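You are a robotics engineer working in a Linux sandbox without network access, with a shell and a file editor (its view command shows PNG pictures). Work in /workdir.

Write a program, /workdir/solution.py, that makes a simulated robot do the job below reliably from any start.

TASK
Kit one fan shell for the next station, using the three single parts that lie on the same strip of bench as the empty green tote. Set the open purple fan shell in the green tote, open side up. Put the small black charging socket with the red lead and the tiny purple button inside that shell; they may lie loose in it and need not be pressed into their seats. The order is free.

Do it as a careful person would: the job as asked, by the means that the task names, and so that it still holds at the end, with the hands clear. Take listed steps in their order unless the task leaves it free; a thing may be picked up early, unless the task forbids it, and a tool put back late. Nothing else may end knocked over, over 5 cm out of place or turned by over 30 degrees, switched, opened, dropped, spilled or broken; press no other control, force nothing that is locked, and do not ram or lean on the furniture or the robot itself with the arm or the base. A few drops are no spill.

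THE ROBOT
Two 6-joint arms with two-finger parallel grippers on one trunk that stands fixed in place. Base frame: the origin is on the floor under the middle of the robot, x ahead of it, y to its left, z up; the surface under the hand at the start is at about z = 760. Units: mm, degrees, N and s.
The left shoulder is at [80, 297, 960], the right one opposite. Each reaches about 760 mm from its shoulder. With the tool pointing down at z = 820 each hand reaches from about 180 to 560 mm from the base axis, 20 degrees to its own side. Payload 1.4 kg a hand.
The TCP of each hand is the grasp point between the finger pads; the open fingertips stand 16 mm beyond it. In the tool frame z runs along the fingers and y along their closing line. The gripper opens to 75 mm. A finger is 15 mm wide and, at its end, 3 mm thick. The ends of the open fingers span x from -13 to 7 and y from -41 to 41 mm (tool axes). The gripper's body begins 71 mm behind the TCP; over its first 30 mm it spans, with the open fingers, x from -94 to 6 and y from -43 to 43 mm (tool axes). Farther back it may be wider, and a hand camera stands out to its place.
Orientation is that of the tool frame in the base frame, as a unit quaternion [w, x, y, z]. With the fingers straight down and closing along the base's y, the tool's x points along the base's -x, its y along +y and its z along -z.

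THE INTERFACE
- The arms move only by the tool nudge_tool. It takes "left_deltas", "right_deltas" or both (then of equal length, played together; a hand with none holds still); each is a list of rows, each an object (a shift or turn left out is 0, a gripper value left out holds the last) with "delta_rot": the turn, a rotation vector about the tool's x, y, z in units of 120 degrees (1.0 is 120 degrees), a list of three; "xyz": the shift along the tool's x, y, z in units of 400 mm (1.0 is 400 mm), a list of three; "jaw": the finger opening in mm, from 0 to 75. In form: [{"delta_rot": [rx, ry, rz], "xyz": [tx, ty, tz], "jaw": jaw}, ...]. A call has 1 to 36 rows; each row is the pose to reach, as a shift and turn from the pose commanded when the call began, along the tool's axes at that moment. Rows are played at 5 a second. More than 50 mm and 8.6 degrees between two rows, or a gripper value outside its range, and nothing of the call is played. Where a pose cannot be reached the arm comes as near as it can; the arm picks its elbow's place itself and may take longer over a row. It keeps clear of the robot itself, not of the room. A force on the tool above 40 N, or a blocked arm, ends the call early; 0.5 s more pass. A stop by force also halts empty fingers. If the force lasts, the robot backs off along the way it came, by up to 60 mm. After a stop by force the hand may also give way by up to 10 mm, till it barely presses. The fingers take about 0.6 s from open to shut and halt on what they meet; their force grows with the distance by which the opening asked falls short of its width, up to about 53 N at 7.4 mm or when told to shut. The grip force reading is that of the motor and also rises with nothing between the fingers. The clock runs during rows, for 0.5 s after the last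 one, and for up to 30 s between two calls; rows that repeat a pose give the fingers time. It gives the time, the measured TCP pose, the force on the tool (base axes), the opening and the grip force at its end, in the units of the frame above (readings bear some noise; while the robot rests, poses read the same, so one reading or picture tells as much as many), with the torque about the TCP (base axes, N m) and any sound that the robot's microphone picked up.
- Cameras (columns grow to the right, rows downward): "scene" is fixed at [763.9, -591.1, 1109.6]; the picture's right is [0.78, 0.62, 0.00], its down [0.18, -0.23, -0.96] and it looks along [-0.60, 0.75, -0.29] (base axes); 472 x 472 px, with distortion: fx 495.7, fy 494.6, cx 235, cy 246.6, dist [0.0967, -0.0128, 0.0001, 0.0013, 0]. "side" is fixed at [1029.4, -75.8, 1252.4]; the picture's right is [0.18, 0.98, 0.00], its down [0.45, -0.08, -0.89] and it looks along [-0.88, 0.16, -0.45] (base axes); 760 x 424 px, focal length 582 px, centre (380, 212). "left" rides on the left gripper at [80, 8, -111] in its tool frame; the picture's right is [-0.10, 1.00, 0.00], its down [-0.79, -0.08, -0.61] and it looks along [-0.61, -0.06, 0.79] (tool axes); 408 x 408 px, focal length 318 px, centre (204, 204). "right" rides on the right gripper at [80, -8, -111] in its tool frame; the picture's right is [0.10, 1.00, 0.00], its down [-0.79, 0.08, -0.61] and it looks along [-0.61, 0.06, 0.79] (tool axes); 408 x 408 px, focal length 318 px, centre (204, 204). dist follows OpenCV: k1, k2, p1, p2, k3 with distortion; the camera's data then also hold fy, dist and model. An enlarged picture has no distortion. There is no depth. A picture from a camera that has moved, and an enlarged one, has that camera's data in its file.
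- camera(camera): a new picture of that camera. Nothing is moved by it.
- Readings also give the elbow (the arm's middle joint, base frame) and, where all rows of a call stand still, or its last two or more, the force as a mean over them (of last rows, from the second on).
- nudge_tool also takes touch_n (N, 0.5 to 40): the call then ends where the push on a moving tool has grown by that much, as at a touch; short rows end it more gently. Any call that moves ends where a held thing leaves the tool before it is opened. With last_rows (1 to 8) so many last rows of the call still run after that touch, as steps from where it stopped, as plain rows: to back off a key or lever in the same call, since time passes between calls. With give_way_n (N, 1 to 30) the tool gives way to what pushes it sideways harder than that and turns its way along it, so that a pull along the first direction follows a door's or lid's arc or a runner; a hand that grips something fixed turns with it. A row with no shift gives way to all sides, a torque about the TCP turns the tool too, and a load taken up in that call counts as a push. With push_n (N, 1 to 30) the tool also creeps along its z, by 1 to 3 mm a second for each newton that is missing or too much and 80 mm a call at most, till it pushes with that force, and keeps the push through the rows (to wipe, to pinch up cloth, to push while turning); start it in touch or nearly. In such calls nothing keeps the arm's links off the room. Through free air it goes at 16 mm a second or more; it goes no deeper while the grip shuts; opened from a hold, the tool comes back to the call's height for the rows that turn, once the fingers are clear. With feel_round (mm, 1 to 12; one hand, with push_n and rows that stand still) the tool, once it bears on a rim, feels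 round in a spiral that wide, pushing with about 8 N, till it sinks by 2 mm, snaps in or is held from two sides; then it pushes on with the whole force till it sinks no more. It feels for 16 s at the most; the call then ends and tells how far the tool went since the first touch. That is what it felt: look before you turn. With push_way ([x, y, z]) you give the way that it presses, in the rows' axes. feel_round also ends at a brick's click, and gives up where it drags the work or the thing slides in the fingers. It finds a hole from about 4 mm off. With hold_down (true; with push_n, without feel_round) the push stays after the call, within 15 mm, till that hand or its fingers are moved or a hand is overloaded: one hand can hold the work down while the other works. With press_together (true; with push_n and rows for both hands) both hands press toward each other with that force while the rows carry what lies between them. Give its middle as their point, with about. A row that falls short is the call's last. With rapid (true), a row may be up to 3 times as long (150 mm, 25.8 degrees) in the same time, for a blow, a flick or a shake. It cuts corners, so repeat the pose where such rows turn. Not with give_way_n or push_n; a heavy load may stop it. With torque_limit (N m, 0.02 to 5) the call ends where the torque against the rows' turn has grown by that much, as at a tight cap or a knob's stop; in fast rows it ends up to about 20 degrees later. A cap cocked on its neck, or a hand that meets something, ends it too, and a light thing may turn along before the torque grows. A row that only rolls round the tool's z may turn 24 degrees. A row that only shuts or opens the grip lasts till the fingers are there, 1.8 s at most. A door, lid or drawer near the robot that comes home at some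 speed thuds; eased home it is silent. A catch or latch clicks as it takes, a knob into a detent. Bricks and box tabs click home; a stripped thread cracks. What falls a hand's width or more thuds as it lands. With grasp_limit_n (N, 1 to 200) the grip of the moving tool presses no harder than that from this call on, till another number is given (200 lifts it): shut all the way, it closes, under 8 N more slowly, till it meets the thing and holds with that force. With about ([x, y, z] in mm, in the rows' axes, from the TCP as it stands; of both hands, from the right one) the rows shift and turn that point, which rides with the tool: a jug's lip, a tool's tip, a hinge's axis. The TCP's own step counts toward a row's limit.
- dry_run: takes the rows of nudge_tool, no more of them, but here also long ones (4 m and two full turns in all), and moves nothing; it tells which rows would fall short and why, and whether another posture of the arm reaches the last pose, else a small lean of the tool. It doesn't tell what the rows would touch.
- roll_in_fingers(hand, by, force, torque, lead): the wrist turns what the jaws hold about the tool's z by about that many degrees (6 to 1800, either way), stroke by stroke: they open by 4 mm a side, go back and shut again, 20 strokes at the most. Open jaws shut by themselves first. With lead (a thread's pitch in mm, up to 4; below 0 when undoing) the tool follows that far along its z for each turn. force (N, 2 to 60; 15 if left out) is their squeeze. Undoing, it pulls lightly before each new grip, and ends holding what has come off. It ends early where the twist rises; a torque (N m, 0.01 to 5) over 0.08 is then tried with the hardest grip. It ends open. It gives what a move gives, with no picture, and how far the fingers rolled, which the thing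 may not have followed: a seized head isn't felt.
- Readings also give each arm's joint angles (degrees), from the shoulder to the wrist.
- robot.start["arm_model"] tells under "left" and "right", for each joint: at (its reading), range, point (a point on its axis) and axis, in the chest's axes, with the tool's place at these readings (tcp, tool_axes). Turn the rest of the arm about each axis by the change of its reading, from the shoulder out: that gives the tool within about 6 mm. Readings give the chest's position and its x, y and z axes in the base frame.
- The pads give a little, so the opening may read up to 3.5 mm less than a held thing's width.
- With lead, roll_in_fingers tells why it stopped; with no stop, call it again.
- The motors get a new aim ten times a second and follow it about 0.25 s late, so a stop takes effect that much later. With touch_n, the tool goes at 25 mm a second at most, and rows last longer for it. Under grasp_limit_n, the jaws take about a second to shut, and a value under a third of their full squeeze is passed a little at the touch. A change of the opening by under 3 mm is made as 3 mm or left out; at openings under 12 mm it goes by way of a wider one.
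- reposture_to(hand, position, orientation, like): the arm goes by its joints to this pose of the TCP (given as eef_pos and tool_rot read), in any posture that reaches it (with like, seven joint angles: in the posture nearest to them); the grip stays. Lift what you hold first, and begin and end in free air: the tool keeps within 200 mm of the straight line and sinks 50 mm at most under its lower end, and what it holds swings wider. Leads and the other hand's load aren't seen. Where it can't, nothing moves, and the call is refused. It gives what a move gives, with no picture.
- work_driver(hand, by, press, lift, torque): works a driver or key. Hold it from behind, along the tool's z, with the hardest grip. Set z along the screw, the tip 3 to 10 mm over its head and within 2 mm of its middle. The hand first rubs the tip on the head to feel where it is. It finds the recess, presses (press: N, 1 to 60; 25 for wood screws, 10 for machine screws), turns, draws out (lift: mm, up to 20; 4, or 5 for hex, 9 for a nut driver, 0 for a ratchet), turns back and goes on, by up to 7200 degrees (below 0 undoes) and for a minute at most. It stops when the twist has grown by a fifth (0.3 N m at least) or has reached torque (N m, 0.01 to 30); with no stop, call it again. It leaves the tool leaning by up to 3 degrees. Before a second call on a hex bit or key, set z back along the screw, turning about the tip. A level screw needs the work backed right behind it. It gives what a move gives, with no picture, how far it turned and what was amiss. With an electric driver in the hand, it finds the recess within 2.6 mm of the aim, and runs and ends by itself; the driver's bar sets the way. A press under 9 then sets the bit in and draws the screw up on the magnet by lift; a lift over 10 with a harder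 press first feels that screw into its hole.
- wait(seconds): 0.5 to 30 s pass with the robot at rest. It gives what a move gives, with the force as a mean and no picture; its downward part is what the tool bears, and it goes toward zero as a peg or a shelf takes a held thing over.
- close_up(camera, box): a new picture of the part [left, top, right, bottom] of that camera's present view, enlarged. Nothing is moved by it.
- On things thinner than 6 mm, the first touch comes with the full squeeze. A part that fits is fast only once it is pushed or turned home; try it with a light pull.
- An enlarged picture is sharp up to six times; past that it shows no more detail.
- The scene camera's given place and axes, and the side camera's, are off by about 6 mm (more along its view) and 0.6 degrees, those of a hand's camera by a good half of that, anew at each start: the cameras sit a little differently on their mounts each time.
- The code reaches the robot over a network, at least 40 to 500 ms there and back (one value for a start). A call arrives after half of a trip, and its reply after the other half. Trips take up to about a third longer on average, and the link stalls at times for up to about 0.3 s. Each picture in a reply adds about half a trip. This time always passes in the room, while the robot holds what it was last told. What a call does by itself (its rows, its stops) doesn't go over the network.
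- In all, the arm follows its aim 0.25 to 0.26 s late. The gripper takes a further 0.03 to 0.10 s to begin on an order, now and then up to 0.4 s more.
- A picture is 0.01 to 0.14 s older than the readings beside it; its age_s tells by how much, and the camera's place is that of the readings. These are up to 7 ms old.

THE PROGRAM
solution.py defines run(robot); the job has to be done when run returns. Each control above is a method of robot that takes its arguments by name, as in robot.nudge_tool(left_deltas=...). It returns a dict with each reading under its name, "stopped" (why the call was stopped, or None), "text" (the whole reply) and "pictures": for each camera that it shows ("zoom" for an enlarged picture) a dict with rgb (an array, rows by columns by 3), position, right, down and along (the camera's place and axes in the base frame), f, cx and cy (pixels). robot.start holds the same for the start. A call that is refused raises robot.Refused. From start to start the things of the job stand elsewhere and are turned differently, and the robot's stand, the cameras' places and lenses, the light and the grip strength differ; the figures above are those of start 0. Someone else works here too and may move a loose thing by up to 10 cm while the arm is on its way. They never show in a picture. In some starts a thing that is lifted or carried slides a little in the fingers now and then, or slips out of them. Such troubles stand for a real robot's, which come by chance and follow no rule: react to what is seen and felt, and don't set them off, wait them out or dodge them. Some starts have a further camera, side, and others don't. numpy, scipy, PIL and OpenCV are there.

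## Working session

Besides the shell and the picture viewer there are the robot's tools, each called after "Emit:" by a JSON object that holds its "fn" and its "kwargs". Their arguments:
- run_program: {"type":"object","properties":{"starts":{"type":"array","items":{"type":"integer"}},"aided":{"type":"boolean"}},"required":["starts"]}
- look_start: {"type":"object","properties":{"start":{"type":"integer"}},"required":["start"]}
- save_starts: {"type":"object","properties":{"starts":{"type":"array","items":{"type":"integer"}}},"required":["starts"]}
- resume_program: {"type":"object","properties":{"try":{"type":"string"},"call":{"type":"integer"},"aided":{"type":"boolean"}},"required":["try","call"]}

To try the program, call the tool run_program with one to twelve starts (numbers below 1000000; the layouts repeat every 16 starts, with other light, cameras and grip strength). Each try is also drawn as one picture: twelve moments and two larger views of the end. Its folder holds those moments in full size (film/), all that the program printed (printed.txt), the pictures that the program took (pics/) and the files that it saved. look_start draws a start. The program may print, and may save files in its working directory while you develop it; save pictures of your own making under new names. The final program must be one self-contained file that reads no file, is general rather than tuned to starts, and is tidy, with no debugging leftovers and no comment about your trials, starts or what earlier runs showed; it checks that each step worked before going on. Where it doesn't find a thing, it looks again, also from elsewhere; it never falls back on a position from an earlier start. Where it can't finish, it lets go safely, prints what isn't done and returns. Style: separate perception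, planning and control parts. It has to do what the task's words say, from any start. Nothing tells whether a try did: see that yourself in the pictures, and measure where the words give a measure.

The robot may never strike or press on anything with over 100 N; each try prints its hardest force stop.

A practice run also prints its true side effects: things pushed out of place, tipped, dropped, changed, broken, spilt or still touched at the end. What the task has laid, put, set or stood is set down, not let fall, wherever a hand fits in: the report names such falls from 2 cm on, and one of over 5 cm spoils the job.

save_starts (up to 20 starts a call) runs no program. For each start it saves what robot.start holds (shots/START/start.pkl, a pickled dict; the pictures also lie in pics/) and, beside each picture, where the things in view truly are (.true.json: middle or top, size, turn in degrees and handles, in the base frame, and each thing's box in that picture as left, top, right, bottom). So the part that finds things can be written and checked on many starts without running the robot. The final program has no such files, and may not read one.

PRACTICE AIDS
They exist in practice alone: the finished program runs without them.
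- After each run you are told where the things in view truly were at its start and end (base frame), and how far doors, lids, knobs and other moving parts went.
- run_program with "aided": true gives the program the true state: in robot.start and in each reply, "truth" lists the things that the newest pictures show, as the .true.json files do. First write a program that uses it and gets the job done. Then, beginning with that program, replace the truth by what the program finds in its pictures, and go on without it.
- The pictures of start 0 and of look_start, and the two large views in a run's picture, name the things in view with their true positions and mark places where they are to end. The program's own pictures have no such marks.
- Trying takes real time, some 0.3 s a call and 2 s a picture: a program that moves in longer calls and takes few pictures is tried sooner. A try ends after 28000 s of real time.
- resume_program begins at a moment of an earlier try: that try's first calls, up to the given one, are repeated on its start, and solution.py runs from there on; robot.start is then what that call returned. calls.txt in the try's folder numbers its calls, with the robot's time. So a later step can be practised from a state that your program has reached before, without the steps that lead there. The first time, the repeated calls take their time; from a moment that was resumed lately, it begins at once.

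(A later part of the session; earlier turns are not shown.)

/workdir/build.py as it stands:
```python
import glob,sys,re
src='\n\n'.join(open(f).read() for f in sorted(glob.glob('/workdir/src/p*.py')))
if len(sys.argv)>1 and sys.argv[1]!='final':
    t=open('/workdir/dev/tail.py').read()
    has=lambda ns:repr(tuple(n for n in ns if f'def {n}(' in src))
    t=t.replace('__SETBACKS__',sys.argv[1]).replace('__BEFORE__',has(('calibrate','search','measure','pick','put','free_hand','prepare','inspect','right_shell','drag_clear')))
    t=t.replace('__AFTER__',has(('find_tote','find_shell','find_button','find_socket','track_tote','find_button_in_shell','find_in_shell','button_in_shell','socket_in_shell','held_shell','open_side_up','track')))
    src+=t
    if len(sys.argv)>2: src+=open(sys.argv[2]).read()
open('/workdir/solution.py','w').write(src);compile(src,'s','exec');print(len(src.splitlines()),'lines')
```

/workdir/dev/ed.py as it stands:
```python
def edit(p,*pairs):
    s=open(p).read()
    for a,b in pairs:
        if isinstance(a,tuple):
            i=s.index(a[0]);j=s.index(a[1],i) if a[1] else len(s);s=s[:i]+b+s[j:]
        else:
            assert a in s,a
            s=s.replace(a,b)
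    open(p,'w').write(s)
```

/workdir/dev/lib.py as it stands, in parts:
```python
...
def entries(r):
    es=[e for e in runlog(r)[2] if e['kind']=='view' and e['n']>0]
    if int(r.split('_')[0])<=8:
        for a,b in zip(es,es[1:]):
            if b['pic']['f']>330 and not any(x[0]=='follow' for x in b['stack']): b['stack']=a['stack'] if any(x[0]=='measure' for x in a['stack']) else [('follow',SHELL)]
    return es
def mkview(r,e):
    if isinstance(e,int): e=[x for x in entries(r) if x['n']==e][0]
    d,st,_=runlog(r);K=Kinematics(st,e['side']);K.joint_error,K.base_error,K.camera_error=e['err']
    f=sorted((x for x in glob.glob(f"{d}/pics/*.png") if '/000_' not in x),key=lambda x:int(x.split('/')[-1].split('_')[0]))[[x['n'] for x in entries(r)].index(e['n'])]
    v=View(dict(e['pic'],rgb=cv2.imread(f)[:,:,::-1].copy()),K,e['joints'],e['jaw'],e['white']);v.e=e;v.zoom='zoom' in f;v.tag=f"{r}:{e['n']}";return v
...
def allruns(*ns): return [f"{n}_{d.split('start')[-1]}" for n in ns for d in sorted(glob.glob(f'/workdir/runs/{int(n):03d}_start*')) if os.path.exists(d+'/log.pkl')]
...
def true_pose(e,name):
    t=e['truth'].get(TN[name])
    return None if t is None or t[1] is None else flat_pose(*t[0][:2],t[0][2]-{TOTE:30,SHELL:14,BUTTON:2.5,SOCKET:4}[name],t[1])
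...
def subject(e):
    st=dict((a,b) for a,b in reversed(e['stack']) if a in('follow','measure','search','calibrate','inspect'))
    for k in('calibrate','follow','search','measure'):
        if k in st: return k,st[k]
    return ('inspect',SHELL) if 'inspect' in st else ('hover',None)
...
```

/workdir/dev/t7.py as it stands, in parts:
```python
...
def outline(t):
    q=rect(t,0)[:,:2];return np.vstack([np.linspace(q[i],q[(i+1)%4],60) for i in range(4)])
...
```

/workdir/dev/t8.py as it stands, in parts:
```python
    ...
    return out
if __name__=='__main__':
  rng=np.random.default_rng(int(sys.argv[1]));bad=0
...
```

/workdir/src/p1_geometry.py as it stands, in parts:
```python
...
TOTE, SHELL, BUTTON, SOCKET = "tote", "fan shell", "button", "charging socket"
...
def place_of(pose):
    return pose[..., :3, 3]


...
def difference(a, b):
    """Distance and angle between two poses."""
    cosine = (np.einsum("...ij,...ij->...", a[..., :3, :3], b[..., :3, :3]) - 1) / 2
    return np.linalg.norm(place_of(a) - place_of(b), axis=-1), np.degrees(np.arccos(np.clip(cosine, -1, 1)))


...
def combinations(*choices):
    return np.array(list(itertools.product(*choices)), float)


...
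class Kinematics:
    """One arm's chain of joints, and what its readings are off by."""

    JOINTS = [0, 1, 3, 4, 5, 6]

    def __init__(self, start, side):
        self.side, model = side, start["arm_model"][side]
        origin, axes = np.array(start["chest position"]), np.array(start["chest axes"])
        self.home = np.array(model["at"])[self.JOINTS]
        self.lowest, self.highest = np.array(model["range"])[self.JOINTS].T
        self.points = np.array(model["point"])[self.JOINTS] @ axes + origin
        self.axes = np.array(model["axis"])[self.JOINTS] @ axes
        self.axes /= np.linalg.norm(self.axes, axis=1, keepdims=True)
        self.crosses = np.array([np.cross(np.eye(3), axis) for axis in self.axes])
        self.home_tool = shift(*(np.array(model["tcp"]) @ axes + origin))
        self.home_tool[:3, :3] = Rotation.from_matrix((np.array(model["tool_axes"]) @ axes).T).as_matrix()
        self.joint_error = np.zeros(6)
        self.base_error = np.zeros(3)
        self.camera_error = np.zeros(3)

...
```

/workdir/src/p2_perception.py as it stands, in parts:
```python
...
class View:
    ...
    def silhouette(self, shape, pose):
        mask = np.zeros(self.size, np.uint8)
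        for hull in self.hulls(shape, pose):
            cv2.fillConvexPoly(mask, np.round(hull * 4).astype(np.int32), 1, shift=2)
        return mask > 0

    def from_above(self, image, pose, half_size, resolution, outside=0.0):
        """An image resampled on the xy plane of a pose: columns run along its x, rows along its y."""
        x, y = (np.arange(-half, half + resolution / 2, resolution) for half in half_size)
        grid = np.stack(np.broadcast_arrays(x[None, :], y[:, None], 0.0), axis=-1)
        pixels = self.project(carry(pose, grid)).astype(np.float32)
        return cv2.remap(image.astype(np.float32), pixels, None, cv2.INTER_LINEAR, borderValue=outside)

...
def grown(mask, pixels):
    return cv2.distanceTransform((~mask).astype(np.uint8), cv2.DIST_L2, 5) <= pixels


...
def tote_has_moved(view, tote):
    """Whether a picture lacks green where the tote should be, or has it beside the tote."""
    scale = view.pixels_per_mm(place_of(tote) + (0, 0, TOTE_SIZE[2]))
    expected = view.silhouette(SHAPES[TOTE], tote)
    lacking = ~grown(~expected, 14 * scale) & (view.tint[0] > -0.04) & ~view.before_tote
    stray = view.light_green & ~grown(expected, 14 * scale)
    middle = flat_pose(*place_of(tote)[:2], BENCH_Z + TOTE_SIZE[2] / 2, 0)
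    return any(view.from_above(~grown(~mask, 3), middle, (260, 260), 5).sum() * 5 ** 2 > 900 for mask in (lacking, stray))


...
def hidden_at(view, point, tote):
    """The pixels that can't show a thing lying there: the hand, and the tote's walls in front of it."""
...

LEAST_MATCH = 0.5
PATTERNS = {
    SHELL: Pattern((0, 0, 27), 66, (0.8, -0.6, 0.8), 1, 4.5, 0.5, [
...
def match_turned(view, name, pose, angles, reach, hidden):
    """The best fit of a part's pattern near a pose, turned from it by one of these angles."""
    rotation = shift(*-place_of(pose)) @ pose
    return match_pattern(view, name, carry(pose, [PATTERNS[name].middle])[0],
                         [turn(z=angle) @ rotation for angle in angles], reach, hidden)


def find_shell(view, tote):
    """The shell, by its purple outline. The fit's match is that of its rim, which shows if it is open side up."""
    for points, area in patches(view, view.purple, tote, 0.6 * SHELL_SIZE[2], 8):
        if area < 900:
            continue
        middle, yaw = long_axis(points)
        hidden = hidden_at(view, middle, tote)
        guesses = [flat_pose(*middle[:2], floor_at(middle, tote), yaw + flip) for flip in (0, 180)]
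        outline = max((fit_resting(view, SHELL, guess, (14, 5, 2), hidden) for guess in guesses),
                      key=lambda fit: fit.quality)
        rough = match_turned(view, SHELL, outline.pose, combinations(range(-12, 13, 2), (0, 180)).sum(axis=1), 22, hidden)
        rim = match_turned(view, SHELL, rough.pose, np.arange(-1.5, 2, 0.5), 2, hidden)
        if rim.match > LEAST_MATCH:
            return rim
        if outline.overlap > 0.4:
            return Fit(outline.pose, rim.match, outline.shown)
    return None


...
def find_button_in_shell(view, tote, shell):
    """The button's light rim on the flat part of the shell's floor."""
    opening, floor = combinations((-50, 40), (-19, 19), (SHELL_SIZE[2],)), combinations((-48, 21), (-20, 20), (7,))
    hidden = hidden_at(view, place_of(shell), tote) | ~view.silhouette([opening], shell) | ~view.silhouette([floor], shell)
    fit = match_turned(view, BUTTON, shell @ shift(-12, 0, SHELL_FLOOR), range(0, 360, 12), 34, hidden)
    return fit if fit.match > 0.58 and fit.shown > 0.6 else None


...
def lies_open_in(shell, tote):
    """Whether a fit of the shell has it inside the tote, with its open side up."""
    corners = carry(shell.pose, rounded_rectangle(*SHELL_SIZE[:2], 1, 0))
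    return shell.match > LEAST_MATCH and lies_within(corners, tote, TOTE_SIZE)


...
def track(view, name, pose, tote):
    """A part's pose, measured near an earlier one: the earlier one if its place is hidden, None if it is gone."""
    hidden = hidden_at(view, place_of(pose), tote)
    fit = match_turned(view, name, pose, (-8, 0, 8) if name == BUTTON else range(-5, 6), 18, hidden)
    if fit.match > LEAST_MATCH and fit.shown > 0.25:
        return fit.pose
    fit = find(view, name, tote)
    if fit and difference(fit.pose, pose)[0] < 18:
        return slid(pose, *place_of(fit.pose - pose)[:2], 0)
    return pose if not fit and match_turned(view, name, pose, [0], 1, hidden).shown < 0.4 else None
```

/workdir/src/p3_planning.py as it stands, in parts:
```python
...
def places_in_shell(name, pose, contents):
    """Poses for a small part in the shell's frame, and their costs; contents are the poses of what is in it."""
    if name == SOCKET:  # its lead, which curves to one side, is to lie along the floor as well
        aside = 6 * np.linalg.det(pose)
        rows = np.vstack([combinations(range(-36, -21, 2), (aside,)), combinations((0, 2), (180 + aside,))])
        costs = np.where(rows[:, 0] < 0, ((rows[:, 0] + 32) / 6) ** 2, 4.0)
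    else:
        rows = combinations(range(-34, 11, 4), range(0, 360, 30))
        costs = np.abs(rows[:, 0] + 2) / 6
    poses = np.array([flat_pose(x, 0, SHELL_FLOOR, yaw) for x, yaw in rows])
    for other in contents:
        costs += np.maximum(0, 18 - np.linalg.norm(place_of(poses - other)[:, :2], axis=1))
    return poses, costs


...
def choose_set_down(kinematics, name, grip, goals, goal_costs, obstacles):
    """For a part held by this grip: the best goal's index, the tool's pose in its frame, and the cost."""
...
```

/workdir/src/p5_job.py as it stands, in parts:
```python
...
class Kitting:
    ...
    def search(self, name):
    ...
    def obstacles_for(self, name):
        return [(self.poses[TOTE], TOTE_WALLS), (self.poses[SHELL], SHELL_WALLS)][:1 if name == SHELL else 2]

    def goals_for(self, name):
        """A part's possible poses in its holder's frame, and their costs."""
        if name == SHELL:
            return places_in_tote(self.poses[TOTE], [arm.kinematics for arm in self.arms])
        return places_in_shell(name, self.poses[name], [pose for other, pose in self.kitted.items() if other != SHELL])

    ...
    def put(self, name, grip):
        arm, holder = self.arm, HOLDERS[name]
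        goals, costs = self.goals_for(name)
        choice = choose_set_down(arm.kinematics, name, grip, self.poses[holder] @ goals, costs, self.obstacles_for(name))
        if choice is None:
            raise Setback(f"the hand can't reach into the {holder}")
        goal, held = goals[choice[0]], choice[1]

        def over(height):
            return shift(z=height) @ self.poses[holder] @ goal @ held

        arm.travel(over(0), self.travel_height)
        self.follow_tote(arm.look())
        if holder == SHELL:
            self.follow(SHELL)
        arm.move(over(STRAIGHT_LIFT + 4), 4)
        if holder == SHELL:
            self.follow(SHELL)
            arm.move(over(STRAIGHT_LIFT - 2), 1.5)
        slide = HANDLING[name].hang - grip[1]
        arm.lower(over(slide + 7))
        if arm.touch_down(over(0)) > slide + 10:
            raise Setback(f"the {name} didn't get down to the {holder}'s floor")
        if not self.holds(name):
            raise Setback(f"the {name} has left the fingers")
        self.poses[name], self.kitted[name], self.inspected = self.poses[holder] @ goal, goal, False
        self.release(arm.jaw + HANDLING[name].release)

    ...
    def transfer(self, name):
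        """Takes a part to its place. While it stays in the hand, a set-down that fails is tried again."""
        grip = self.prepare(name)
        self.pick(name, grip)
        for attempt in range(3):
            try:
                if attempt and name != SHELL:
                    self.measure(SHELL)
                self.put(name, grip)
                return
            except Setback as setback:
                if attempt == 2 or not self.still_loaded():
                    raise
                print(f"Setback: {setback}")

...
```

View /workdir/view/a.png

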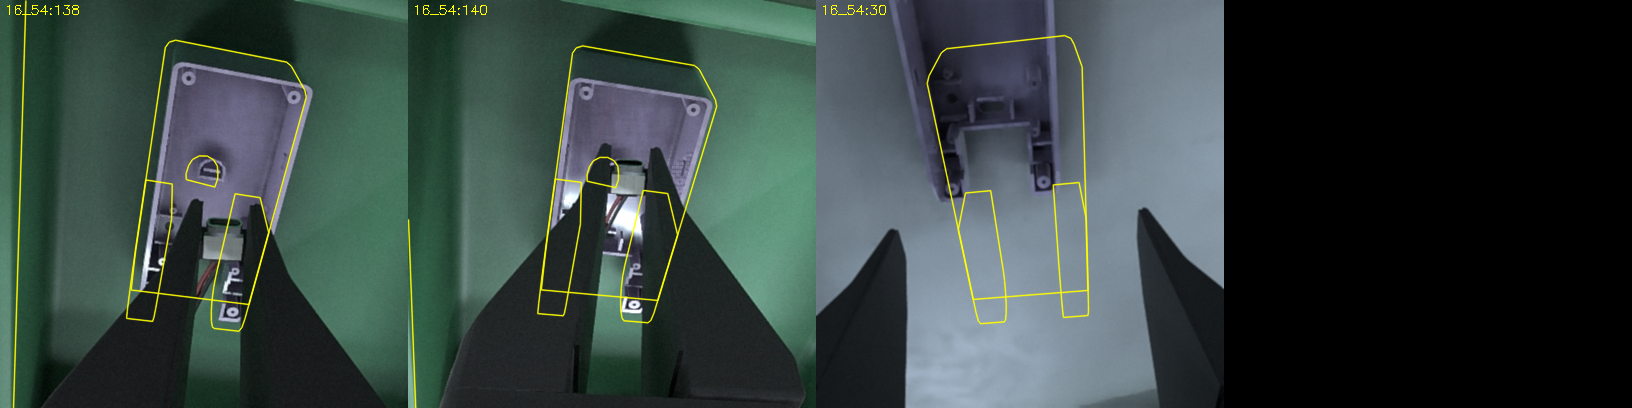

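```bash
cd /workdir && python - <<'E'
import sys;sys.path.insert(0,'dev')
from ed import edit
edit('src/p1_geometry.py',
("""    JOINTS = [0, 1, 3, 4, 5, 6]
""","""    JOINTS = [0, 1, 3, 4, 5, 6]
    LEAST_ELBOW_BEND = 40.0  # in a straighter arm the joints' friction reads as a force that stops it
"""),
("""        self.lowest, self.highest = np.array(model["range"])[self.JOINTS].T
""","""        self.lowest, self.highest = np.array(model["range"])[self.JOINTS].T
        self.lowest[2] = self.LEAST_ELBOW_BEND
"""))
E
cat > dev/t23.py <<'E'
from lib import *
from multiprocessing import Pool
def one(r):
    out=[]
    for e in entries(r):
        k,n=subject(e)
        if k!='follow': continue
        v=mkview(r,e);pose=e['poses'][n];tote=e['poses'][TOTE]
        hidden=hidden_at(v,place_of(pose),tote)
        f=match_turned(v,n,pose,(-8,0,8) if n==BUTTON else range(-5,6),18,hidden)
        tp=true_pose(e,n);td=np.linalg.norm((place_of(tp)-place_of(pose))[:2]) if tp is not None else -1
        out.append((n,v.tag,round(f.match,2),round(f.shown,2),round(difference(f.pose,pose)[0],1),round(td)))
    return out
if __name__=='__main__':
    cv2.setNumThreads(1)
    with Pool(4) as p: R=sum(p.map(one,allruns(*sys.argv[1:])),[])
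    pickle.dump(R,open('/tmp/t23.pkl','wb'))
    for n in (SHELL,BUTTON,SOCKET):
        r=sorted((x for x in R if x[0]==n),key=lambda x:x[2]);print(n,len(r),'move pct',np.percentile([x[4] for x in r if x[2]>.5],[50,90,99,100]))
        for x in r:
            if x[2]<.56: print('  ',*x[1:])
E
nproc; time python dev/t23.py 12 13 15 16
```

```text
2
fan shell 301 move pct [ 2.1    6.92  13.578 18.   ]
   13_17:28 0.03 0.99 12.5 87
   16_47:30 0.04 0.96 17.8 88
   15_35:30 0.05 1.0 9.6 87
   16_48:28 0.08 1.0 25.5 83
   13_19:34 0.18 0.92 2.2 1
   15_35:43 0.18 0.96 2.2 2
   13_13:37 0.19 0.97 13.0 4
   15_43:35 0.21 0.97 3.0 1
   13_12:34 0.23 0.91 2.8 2
   13_13:30 0.23 1.0 8.3 2
   13_14:43 0.23 0.99 0.5 2
   13_15:34 0.23 0.95 2.5 2
   16_46:34 0.23 0.91 2.5 1
   13_14:30 0.24 1.0 12.9 54
   15_34:41 0.24 0.97 5.7 4
   12_8:42 0.25 0.98 1.6 0
   13_16:34 0.25 1.0 5.4 3
   15_35:39 0.25 1.0 3.2 2
   15_36:28 0.25 0.89 14.4 65
   15_41:35 0.25 0.91 2.1 2
   16_48:40 0.25 0.92 2.1 1
   12_10:51 0.26 0.99 8.3 6
   15_36:43 0.26 0.92 2.2 1
   15_40:41 0.26 0.93 2.1 0
   16_44:36 0.26 0.91 2.7 2
   16_51:34 0.26 0.86 2.8 1
   16_54:30 0.26 0.98 18.0 56
   16_55:30 0.26 0.97 22.8 65
   15_42:49 0.27 0.92 8.3 6
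   16_54:46 0.27 0.93 8.0 7
   16_55:47 0.27 0.98 1.1 1
   15_32:34 0.28 0.89 7.2 4
   15_39:35 0.28 0.99 2.2 0
   15_42:44 0.28 1.0 5.7 7
   16_53:44 0.28 0.94 1.8 2
   12_3:30 0.29 1.0 20.6 73
   13_25:52 0.29 1.0 3.6 4
   15_38:40 0.29 0.96 2.5 2
   13_11:35 0.3 0.97 1.5 1
   13_22:35 0.3 0.97 1.8 1
   16_45:36 0.31 0.93 3.2 1
   16_47:46 0.31 0.95 1.4 4
   13_13:28 0.32 1.0 3.6 1
   13_16:30 0.32 1.0 5.7 2
   13_19:30 0.32 0.97 3.9 1
   15_32:30 0.32 1.0 5.7 4
   15_37:35 0.32 1.0 0.7 2
   12_10:47 0.33 1.0 5.7 8
   12_5:37 0.33 1.0 1.0 3
   13_20:37 0.33 1.0 2.2 2
   13_25:35 0.33 1.0 3.2 3
   15_38:28 0.33 1.0 1.1 42
   13_23:34 0.34 0.94 1.4 0
   15_33:34 0.34 0.99 4.3 3
   13_17:43 0.35 0.96 4.5 4
   15_39:30 0.35 1.0 3.0 2
   16_50:38 0.35 0.94 4.6 4
   12_3:47 0.36 0.95 2.1 3
   16_46:30 0.36 1.0 2.1 1
   16_51:30 0.37 1.0 1.8 2
   15_38:36 0.38 1.0 0.5 2
   16_44:30 0.38 1.0 2.9 3
   16_53:40 0.38 1.0 0.5 2
   12_10:44 0.39 0.93 7.3 9
   13_11:30 0.39 1.0 1.1 2
   16_48:36 0.39 1.0 0.7 1
   16_49:34 0.39 0.89 4.7 2
   16_52:36 0.39 0.92 2.5 2
   13_12:30 0.4 1.0 2.1 3
   13_15:30 0.4 1.0 2.7 3
   16_50:34 0.4 1.0 4.0 5
   16_54:42 0.4 1.0 0.7 2
   13_14:39 0.41 1.0 1.6 3
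   13_23:30 0.41 1.0 0.0 1
   16_45:30 0.41 1.0 1.6 0
   12_8:38 0.42 1.0 0.7 2
   15_33:30 0.42 1.0 2.0 1
   15_35:28 0.42 1.0 2.1 5
   15_35:37 0.42 1.0 4.3 6
   15_41:30 0.43 1.0 1.1 3
   16_55:42 0.43 1.0 1.0 1
   13_25:48 0.44 1.0 2.5 5
   15_37:30 0.44 1.0 0.7 2
   15_36:39 0.45 1.0 1.0 2
   15_42:42 0.45 0.99 7.2 10
   15_43:30 0.45 1.0 2.5 2
   12_5:32 0.46 1.0 1.6 3
   15_40:37 0.46 1.0 0.7 0
   13_11:28 0.47 1.0 3.4 4
   13_16:28 0.47 1.0 4.7 4
   13_17:39 0.47 1.0 1.4 1
   13_22:30 0.47 1.0 0.5 2
   15_32:28 0.47 1.0 4.0 4
   16_49:30 0.47 1.0 2.1 1
   16_54:150 0.47 0.58 1.0 4
   15_34:36 0.48 1.0 3.5 5
   16_54:140 0.48 0.56 1.0 6
   13_19:28 0.49 0.99 2.1 2
   13_25:31 0.49 1.0 2.5 5
   12_3:28 0.5 1.0 2.5 4
   13_14:28 0.5 1.0 2.8 5
   16_48:34 0.5 1.0 2.7 3
   12_8:36 0.51 1.0 1.8 3
   13_20:33 0.51 1.0 0.5 1
   16_47:42 0.51 1.0 0.5 3
   16_53:38 0.51 1.0 1.1 3
   12_10:115 0.52 0.71 1.6 9
   12_3:42 0.52 1.0 1.1 2
   13_15:28 0.52 1.0 2.8 5
   13_23:28 0.52 1.0 1.1 2
   15_43:28 0.52 1.0 2.9 4
   13_12:28 0.53 1.0 2.9 5
   13_25:28 0.53 1.0 3.0 8
   15_36:37 0.53 0.99 1.6 2
   16_46:28 0.53 1.0 2.2 3
   16_51:28 0.53 1.0 1.8 4
   13_17:37 0.54 1.0 2.9 4
   13_25:46 0.54 1.0 2.9 3
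   15_39:80 0.54 0.73 1.1 3
   16_47:28 0.54 1.0 2.8 4
   16_52:31 0.54 1.0 1.0 3
   16_54:28 0.54 1.0 3.2 4
   16_54:40 0.54 1.0 2.1 2
   13_14:37 0.55 1.0 2.5 4
   15_35:102 0.55 0.7 1.1 5
   16_44:28 0.55 1.0 2.0 4
   16_45:28 0.55 1.0 2.5 3
   16_54:148 0.55 0.78 1.4 5
button 138 move pct [1.6 3.3 4.3 4.8]
   12_3:86 0.42 1.0 2.2 5
   13_12:78 0.49 1.0 1.3 3
   13_12:85 0.5 1.0 0.9 3
   15_39:72 0.5 1.0 1.8 2
   15_33:73 0.51 1.0 1.0 3
   12_10:107 0.54 1.0 1.6 3
   15_35:94 0.54 1.0 1.0 7
   15_38:95 0.54 1.0 0.9 3
   13_17:101 0.55 1.0 1.7 4
   15_38:80 0.55 1.0 1.1 5
   15_38:87 0.55 1.0 0.6 4
   16_50:98 0.55 1.0 0.4 3
charging socket 152 move pct [ 1.7    4.56   9.249 10.3  ]
real	0m18.745s
user	0m33.755s
sys	0m2.480s
```

```bash
cd /workdir && time (python dev/t8.py 1 64)
```

```text
real	7m24.090s
user	7m16.975s
sys	0m7.186s
```

```bash
cd /workdir && cat > dev/t24.py <<'E'
import re,glob,sys,numpy as np
M=[];B=[];S=[]
for f in sorted(sum((glob.glob(f'runs/{int(n):03d}_*/out.txt') for n in sys.argv[1:]),[])):
    ins=False;last=None
    for l in open(f):
        if '>>' in l: ins='inspect' in l;k=0
        m=re.search(r'(find_\w+) v(\d+).*-> (?:Fit\(.* m([\d.-]+) o[\d.]+ s([\d.]+)|None)',l)
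        if ins and m:
            tag=f.split('/')[1].replace('start','').lstrip('0')+':'+m[2]
            v=(float(m[3] or 0),float(m[4] or 0),tag)
            {'find_shell':M,'find_button_in_shell':B,'find_socket':S}.get(m[1],[]).append(v)
for n,X in (('shell',M),('button',B),('socket',S)):
    X=sorted(set(X));print(n,len(X),np.percentile([x[0] for x in X],[5,25,50,75]));print('  ',*[f'{t} {a}/{b};' for a,b,t in X[:22]])
E
python dev/t24.py 12 13 15 16; grep -n "TRUE fan shell" runs/013_start25/out.txt | head -20 | cut -c1-120
```

```text
shell 240 [0.63 0.72 0.76 0.78]
   12_10:131 0.46/0.98; 12_10:130 0.51/1.0; 15_42:123 0.52/1.0; 13_13:60 0.56/1.0; 15_42:122 0.58/1.0; 13_13:61 0.59/1.0; 15_42:166 0.59/1.0; 16_54:165 0.6/1.0; 15_39:54 0.61/1.0; 16_54:164 0.61/1.0; 12_5:178 0.62/1.0; 13_19:53 0.63/1.0; 15_37:157 0.63/1.0; 12_10:172 0.64/1.0; 15_39:55 0.64/1.0; 15_39:95 0.64/1.0; 15_42:165 0.64/1.0; 15_35:65 0.65/1.0; 15_39:96 0.65/1.0; 12_8:62 0.66/1.0; 15_35:64 0.66/1.0; 12_5:61 0.67/1.0;
button 80 [0.6475 0.77   0.83   0.86  ]
   16_44:148 0.0/0.0; 16_44:151 0.0/0.0; 16_44:154 0.0/0.0; 16_47:163 0.6/1.0; 15_42:123 0.65/1.0; 12_10:131 0.68/1.0; 13_11:119 0.68/1.0; 15_41:148 0.68/1.0; 13_11:169 0.69/1.0; 15_38:168 0.69/1.0; 12_8:180 0.7/1.0; 13_12:106 0.71/1.0; 16_44:98 0.71/1.0; 13_23:96 0.75/1.0; 13_25:128 0.75/1.0; 16_48:106 0.75/1.0; 15_34:103 0.76/1.0; 13_17:165 0.77/1.0; 15_32:95 0.77/1.0; 15_37:106 0.77/1.0; 16_47:120 0.77/1.0; 13_13:170 0.78/1.0;
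socket 40 [0.64   0.68   0.73   0.7825]
   15_39:151 0.59/1.0; 15_41:148 0.64/1.0; 16_54:165 0.64/1.0; 13_12:148 0.65/1.0; 15_38:168 0.65/1.0; 16_45:154 0.65/1.0; 13_13:170 0.66/1.0; 13_25:174 0.67/1.0; 13_20:141 0.68/1.0; 13_22:146 0.68/1.0; 15_36:156 0.68/1.0; 12_5:179 0.69/1.0; 12_8:180 0.69/1.0; 16_55:160 0.69/1.0; 16_52:138 0.7/1.0; 16_49:148 0.71/1.0; 16_53:197 0.71/1.0; 12_10:172 0.72/1.0; 13_11:169 0.73/1.0; 13_17:165 0.73/1.0; 13_23:145 0.73/1.0; 15_40:151 0.73/1.0;
4:   2.3         TRUE fan shell ([553.0, 334.0, 774.0], -82.0, 0)
83:  77.5         TRUE fan shell ([552.0, 334.0, 774.0], -82.0, 0)
86:  80.8         TRUE fan shell ([557.0, 337.0, 774.0], -90.0, 0)
113: 108.8         TRUE fan shell ([556.0, 337.0, 774.0], -90.0, 0)
116: 111.0         TRUE fan shell ([554.0, 336.0, 802.0], -90.0, 0)
118: 112.9         TRUE fan shell ([552.0, 336.0, 854.0], -90.0, 4)
120: 120.9         TRUE fan shell ([421.0, -19.0, 852.0], 50.0, 5)
121: 121.9         TRUE fan shell ([420.0, -22.0, 843.0], 49.0, 5)
124: 124.2         TRUE fan shell ([421.0, -25.0, 801.0], 48.0, 5)
126: 125.9         TRUE fan shell ([420.0, -24.0, 780.0], 49.0, 3)
128: 127.5         TRUE fan shell ([421.0, -24.0, 780.0], 48.0, 3)
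130: 129.2         TRUE fan shell ([421.0, -24.0, 779.0], 48.0, 2)
136: 133.7         TRUE fan shell ([420.0, -23.0, 807.0], 48.0, 2)
138: 135.6         TRUE fan shell ([420.0, -22.0, 844.0], 48.0, 2)
140: 137.2         TRUE fan shell ([422.0, -26.0, 853.0], 48.0, 2)
142: 137.2         TRUE fan shell ([422.0, -25.0, 853.0], 48.0, 2)
144: 139.6         TRUE fan shell ([424.0, -24.0, 809.0], 48.0, 3)
146: 141.2         TRUE fan shell ([424.0, -23.0, 779.0], 48.0, 2)
148: 142.8         TRUE fan shell ([425.0, -23.0, 779.0], 49.0, 2)
152: 147.2         TRUE fan shell ([425.0, -23.0, 777.0], 49.0, 0)
```

```bash
cd /workdir && python - <<'E'
import sys;sys.path.insert(0,'dev')
from ed import edit
edit('src/p2_perception.py',
("""    return any(view.from_above(~grown(~mask, 3), middle, (260, 260), 5).sum() * 5 ** 2 > 900 for mask in (lacking, stray))
""","""    areas = [view.from_above(~grown(~mask, 3), middle, (260, 260), 5).sum() * 5 ** 2 for mask in (lacking, stray)]
    return max(areas) > 900
"""),
("""        rough = match_turned(view, SHELL, outline.pose, combinations(range(-12, 13, 2), (0, 180)).sum(axis=1), 22, hidden)
""","""        angles = combinations(range(-12, 13, 2), (0, 180)).sum(axis=1)
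        rough = match_turned(view, SHELL, outline.pose, angles, 22, hidden)
"""),
("""    hidden = hidden_at(view, place_of(shell), tote) | ~view.silhouette([opening], shell) | ~view.silhouette([floor], shell)
""","""    floor_in_view = view.silhouette([opening], shell) & view.silhouette([floor], shell)
    hidden = hidden_at(view, place_of(shell), tote) | ~floor_in_view
"""),
("LEAST_MATCH = 0.5\n","LEAST_MATCH, LEAST_MATCH_IN_PLACE = 0.5, 0.43  # a pattern need show less clearly where it is expected\n"),
("shell.match > LEAST_MATCH and lies_within","shell.match > LEAST_MATCH_IN_PLACE and lies_within"),
("""    if fit.match > LEAST_MATCH and fit.shown > 0.25:
""","""    if fit.match > (LEAST_MATCH_IN_PLACE if difference(fit.pose, pose)[0] < 4 else LEAST_MATCH) and fit.shown > 0.25:
"""))
edit('src/p3_planning.py',
("combinations((0, 2), (180 + aside,))","combinations((0, 2, 4, 6), (180 + aside,))"),
("""        rows = combinations(range(-34, 11, 4), range(0, 360, 30))
        costs = np.abs(rows[:, 0] + 2) / 6
""","""        rows = combinations(range(-34, 11, 4), range(0, 360, 30))
        costs = np.abs(rows[:, 0] + 10) / 4
"""))
edit('src/p5_job.py',
("""        goals, costs = self.goals_for(name)
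        choice = choose_set_down(arm.kinematics, name, grip, self.poses[holder] @ goals, costs, self.obstacles_for(name))
""","""        (goals, costs), obstacles = self.goals_for(name), self.obstacles_for(name)
        choice = choose_set_down(arm.kinematics, name, grip, self.poses[holder] @ goals, costs, obstacles)
"""),
("""            except Setback as setback:
                print(f"Setback: {setback}")
                setbacks[name] += 1
""","""            except (Setback, ValueError, cv2.error) as setback:  # the last two: a picture that can't be fitted
                print(f"Setback: {setback}")
                setbacks[name] += 1
"""))
E
python build.py 14
```

```text
1602 lines
```

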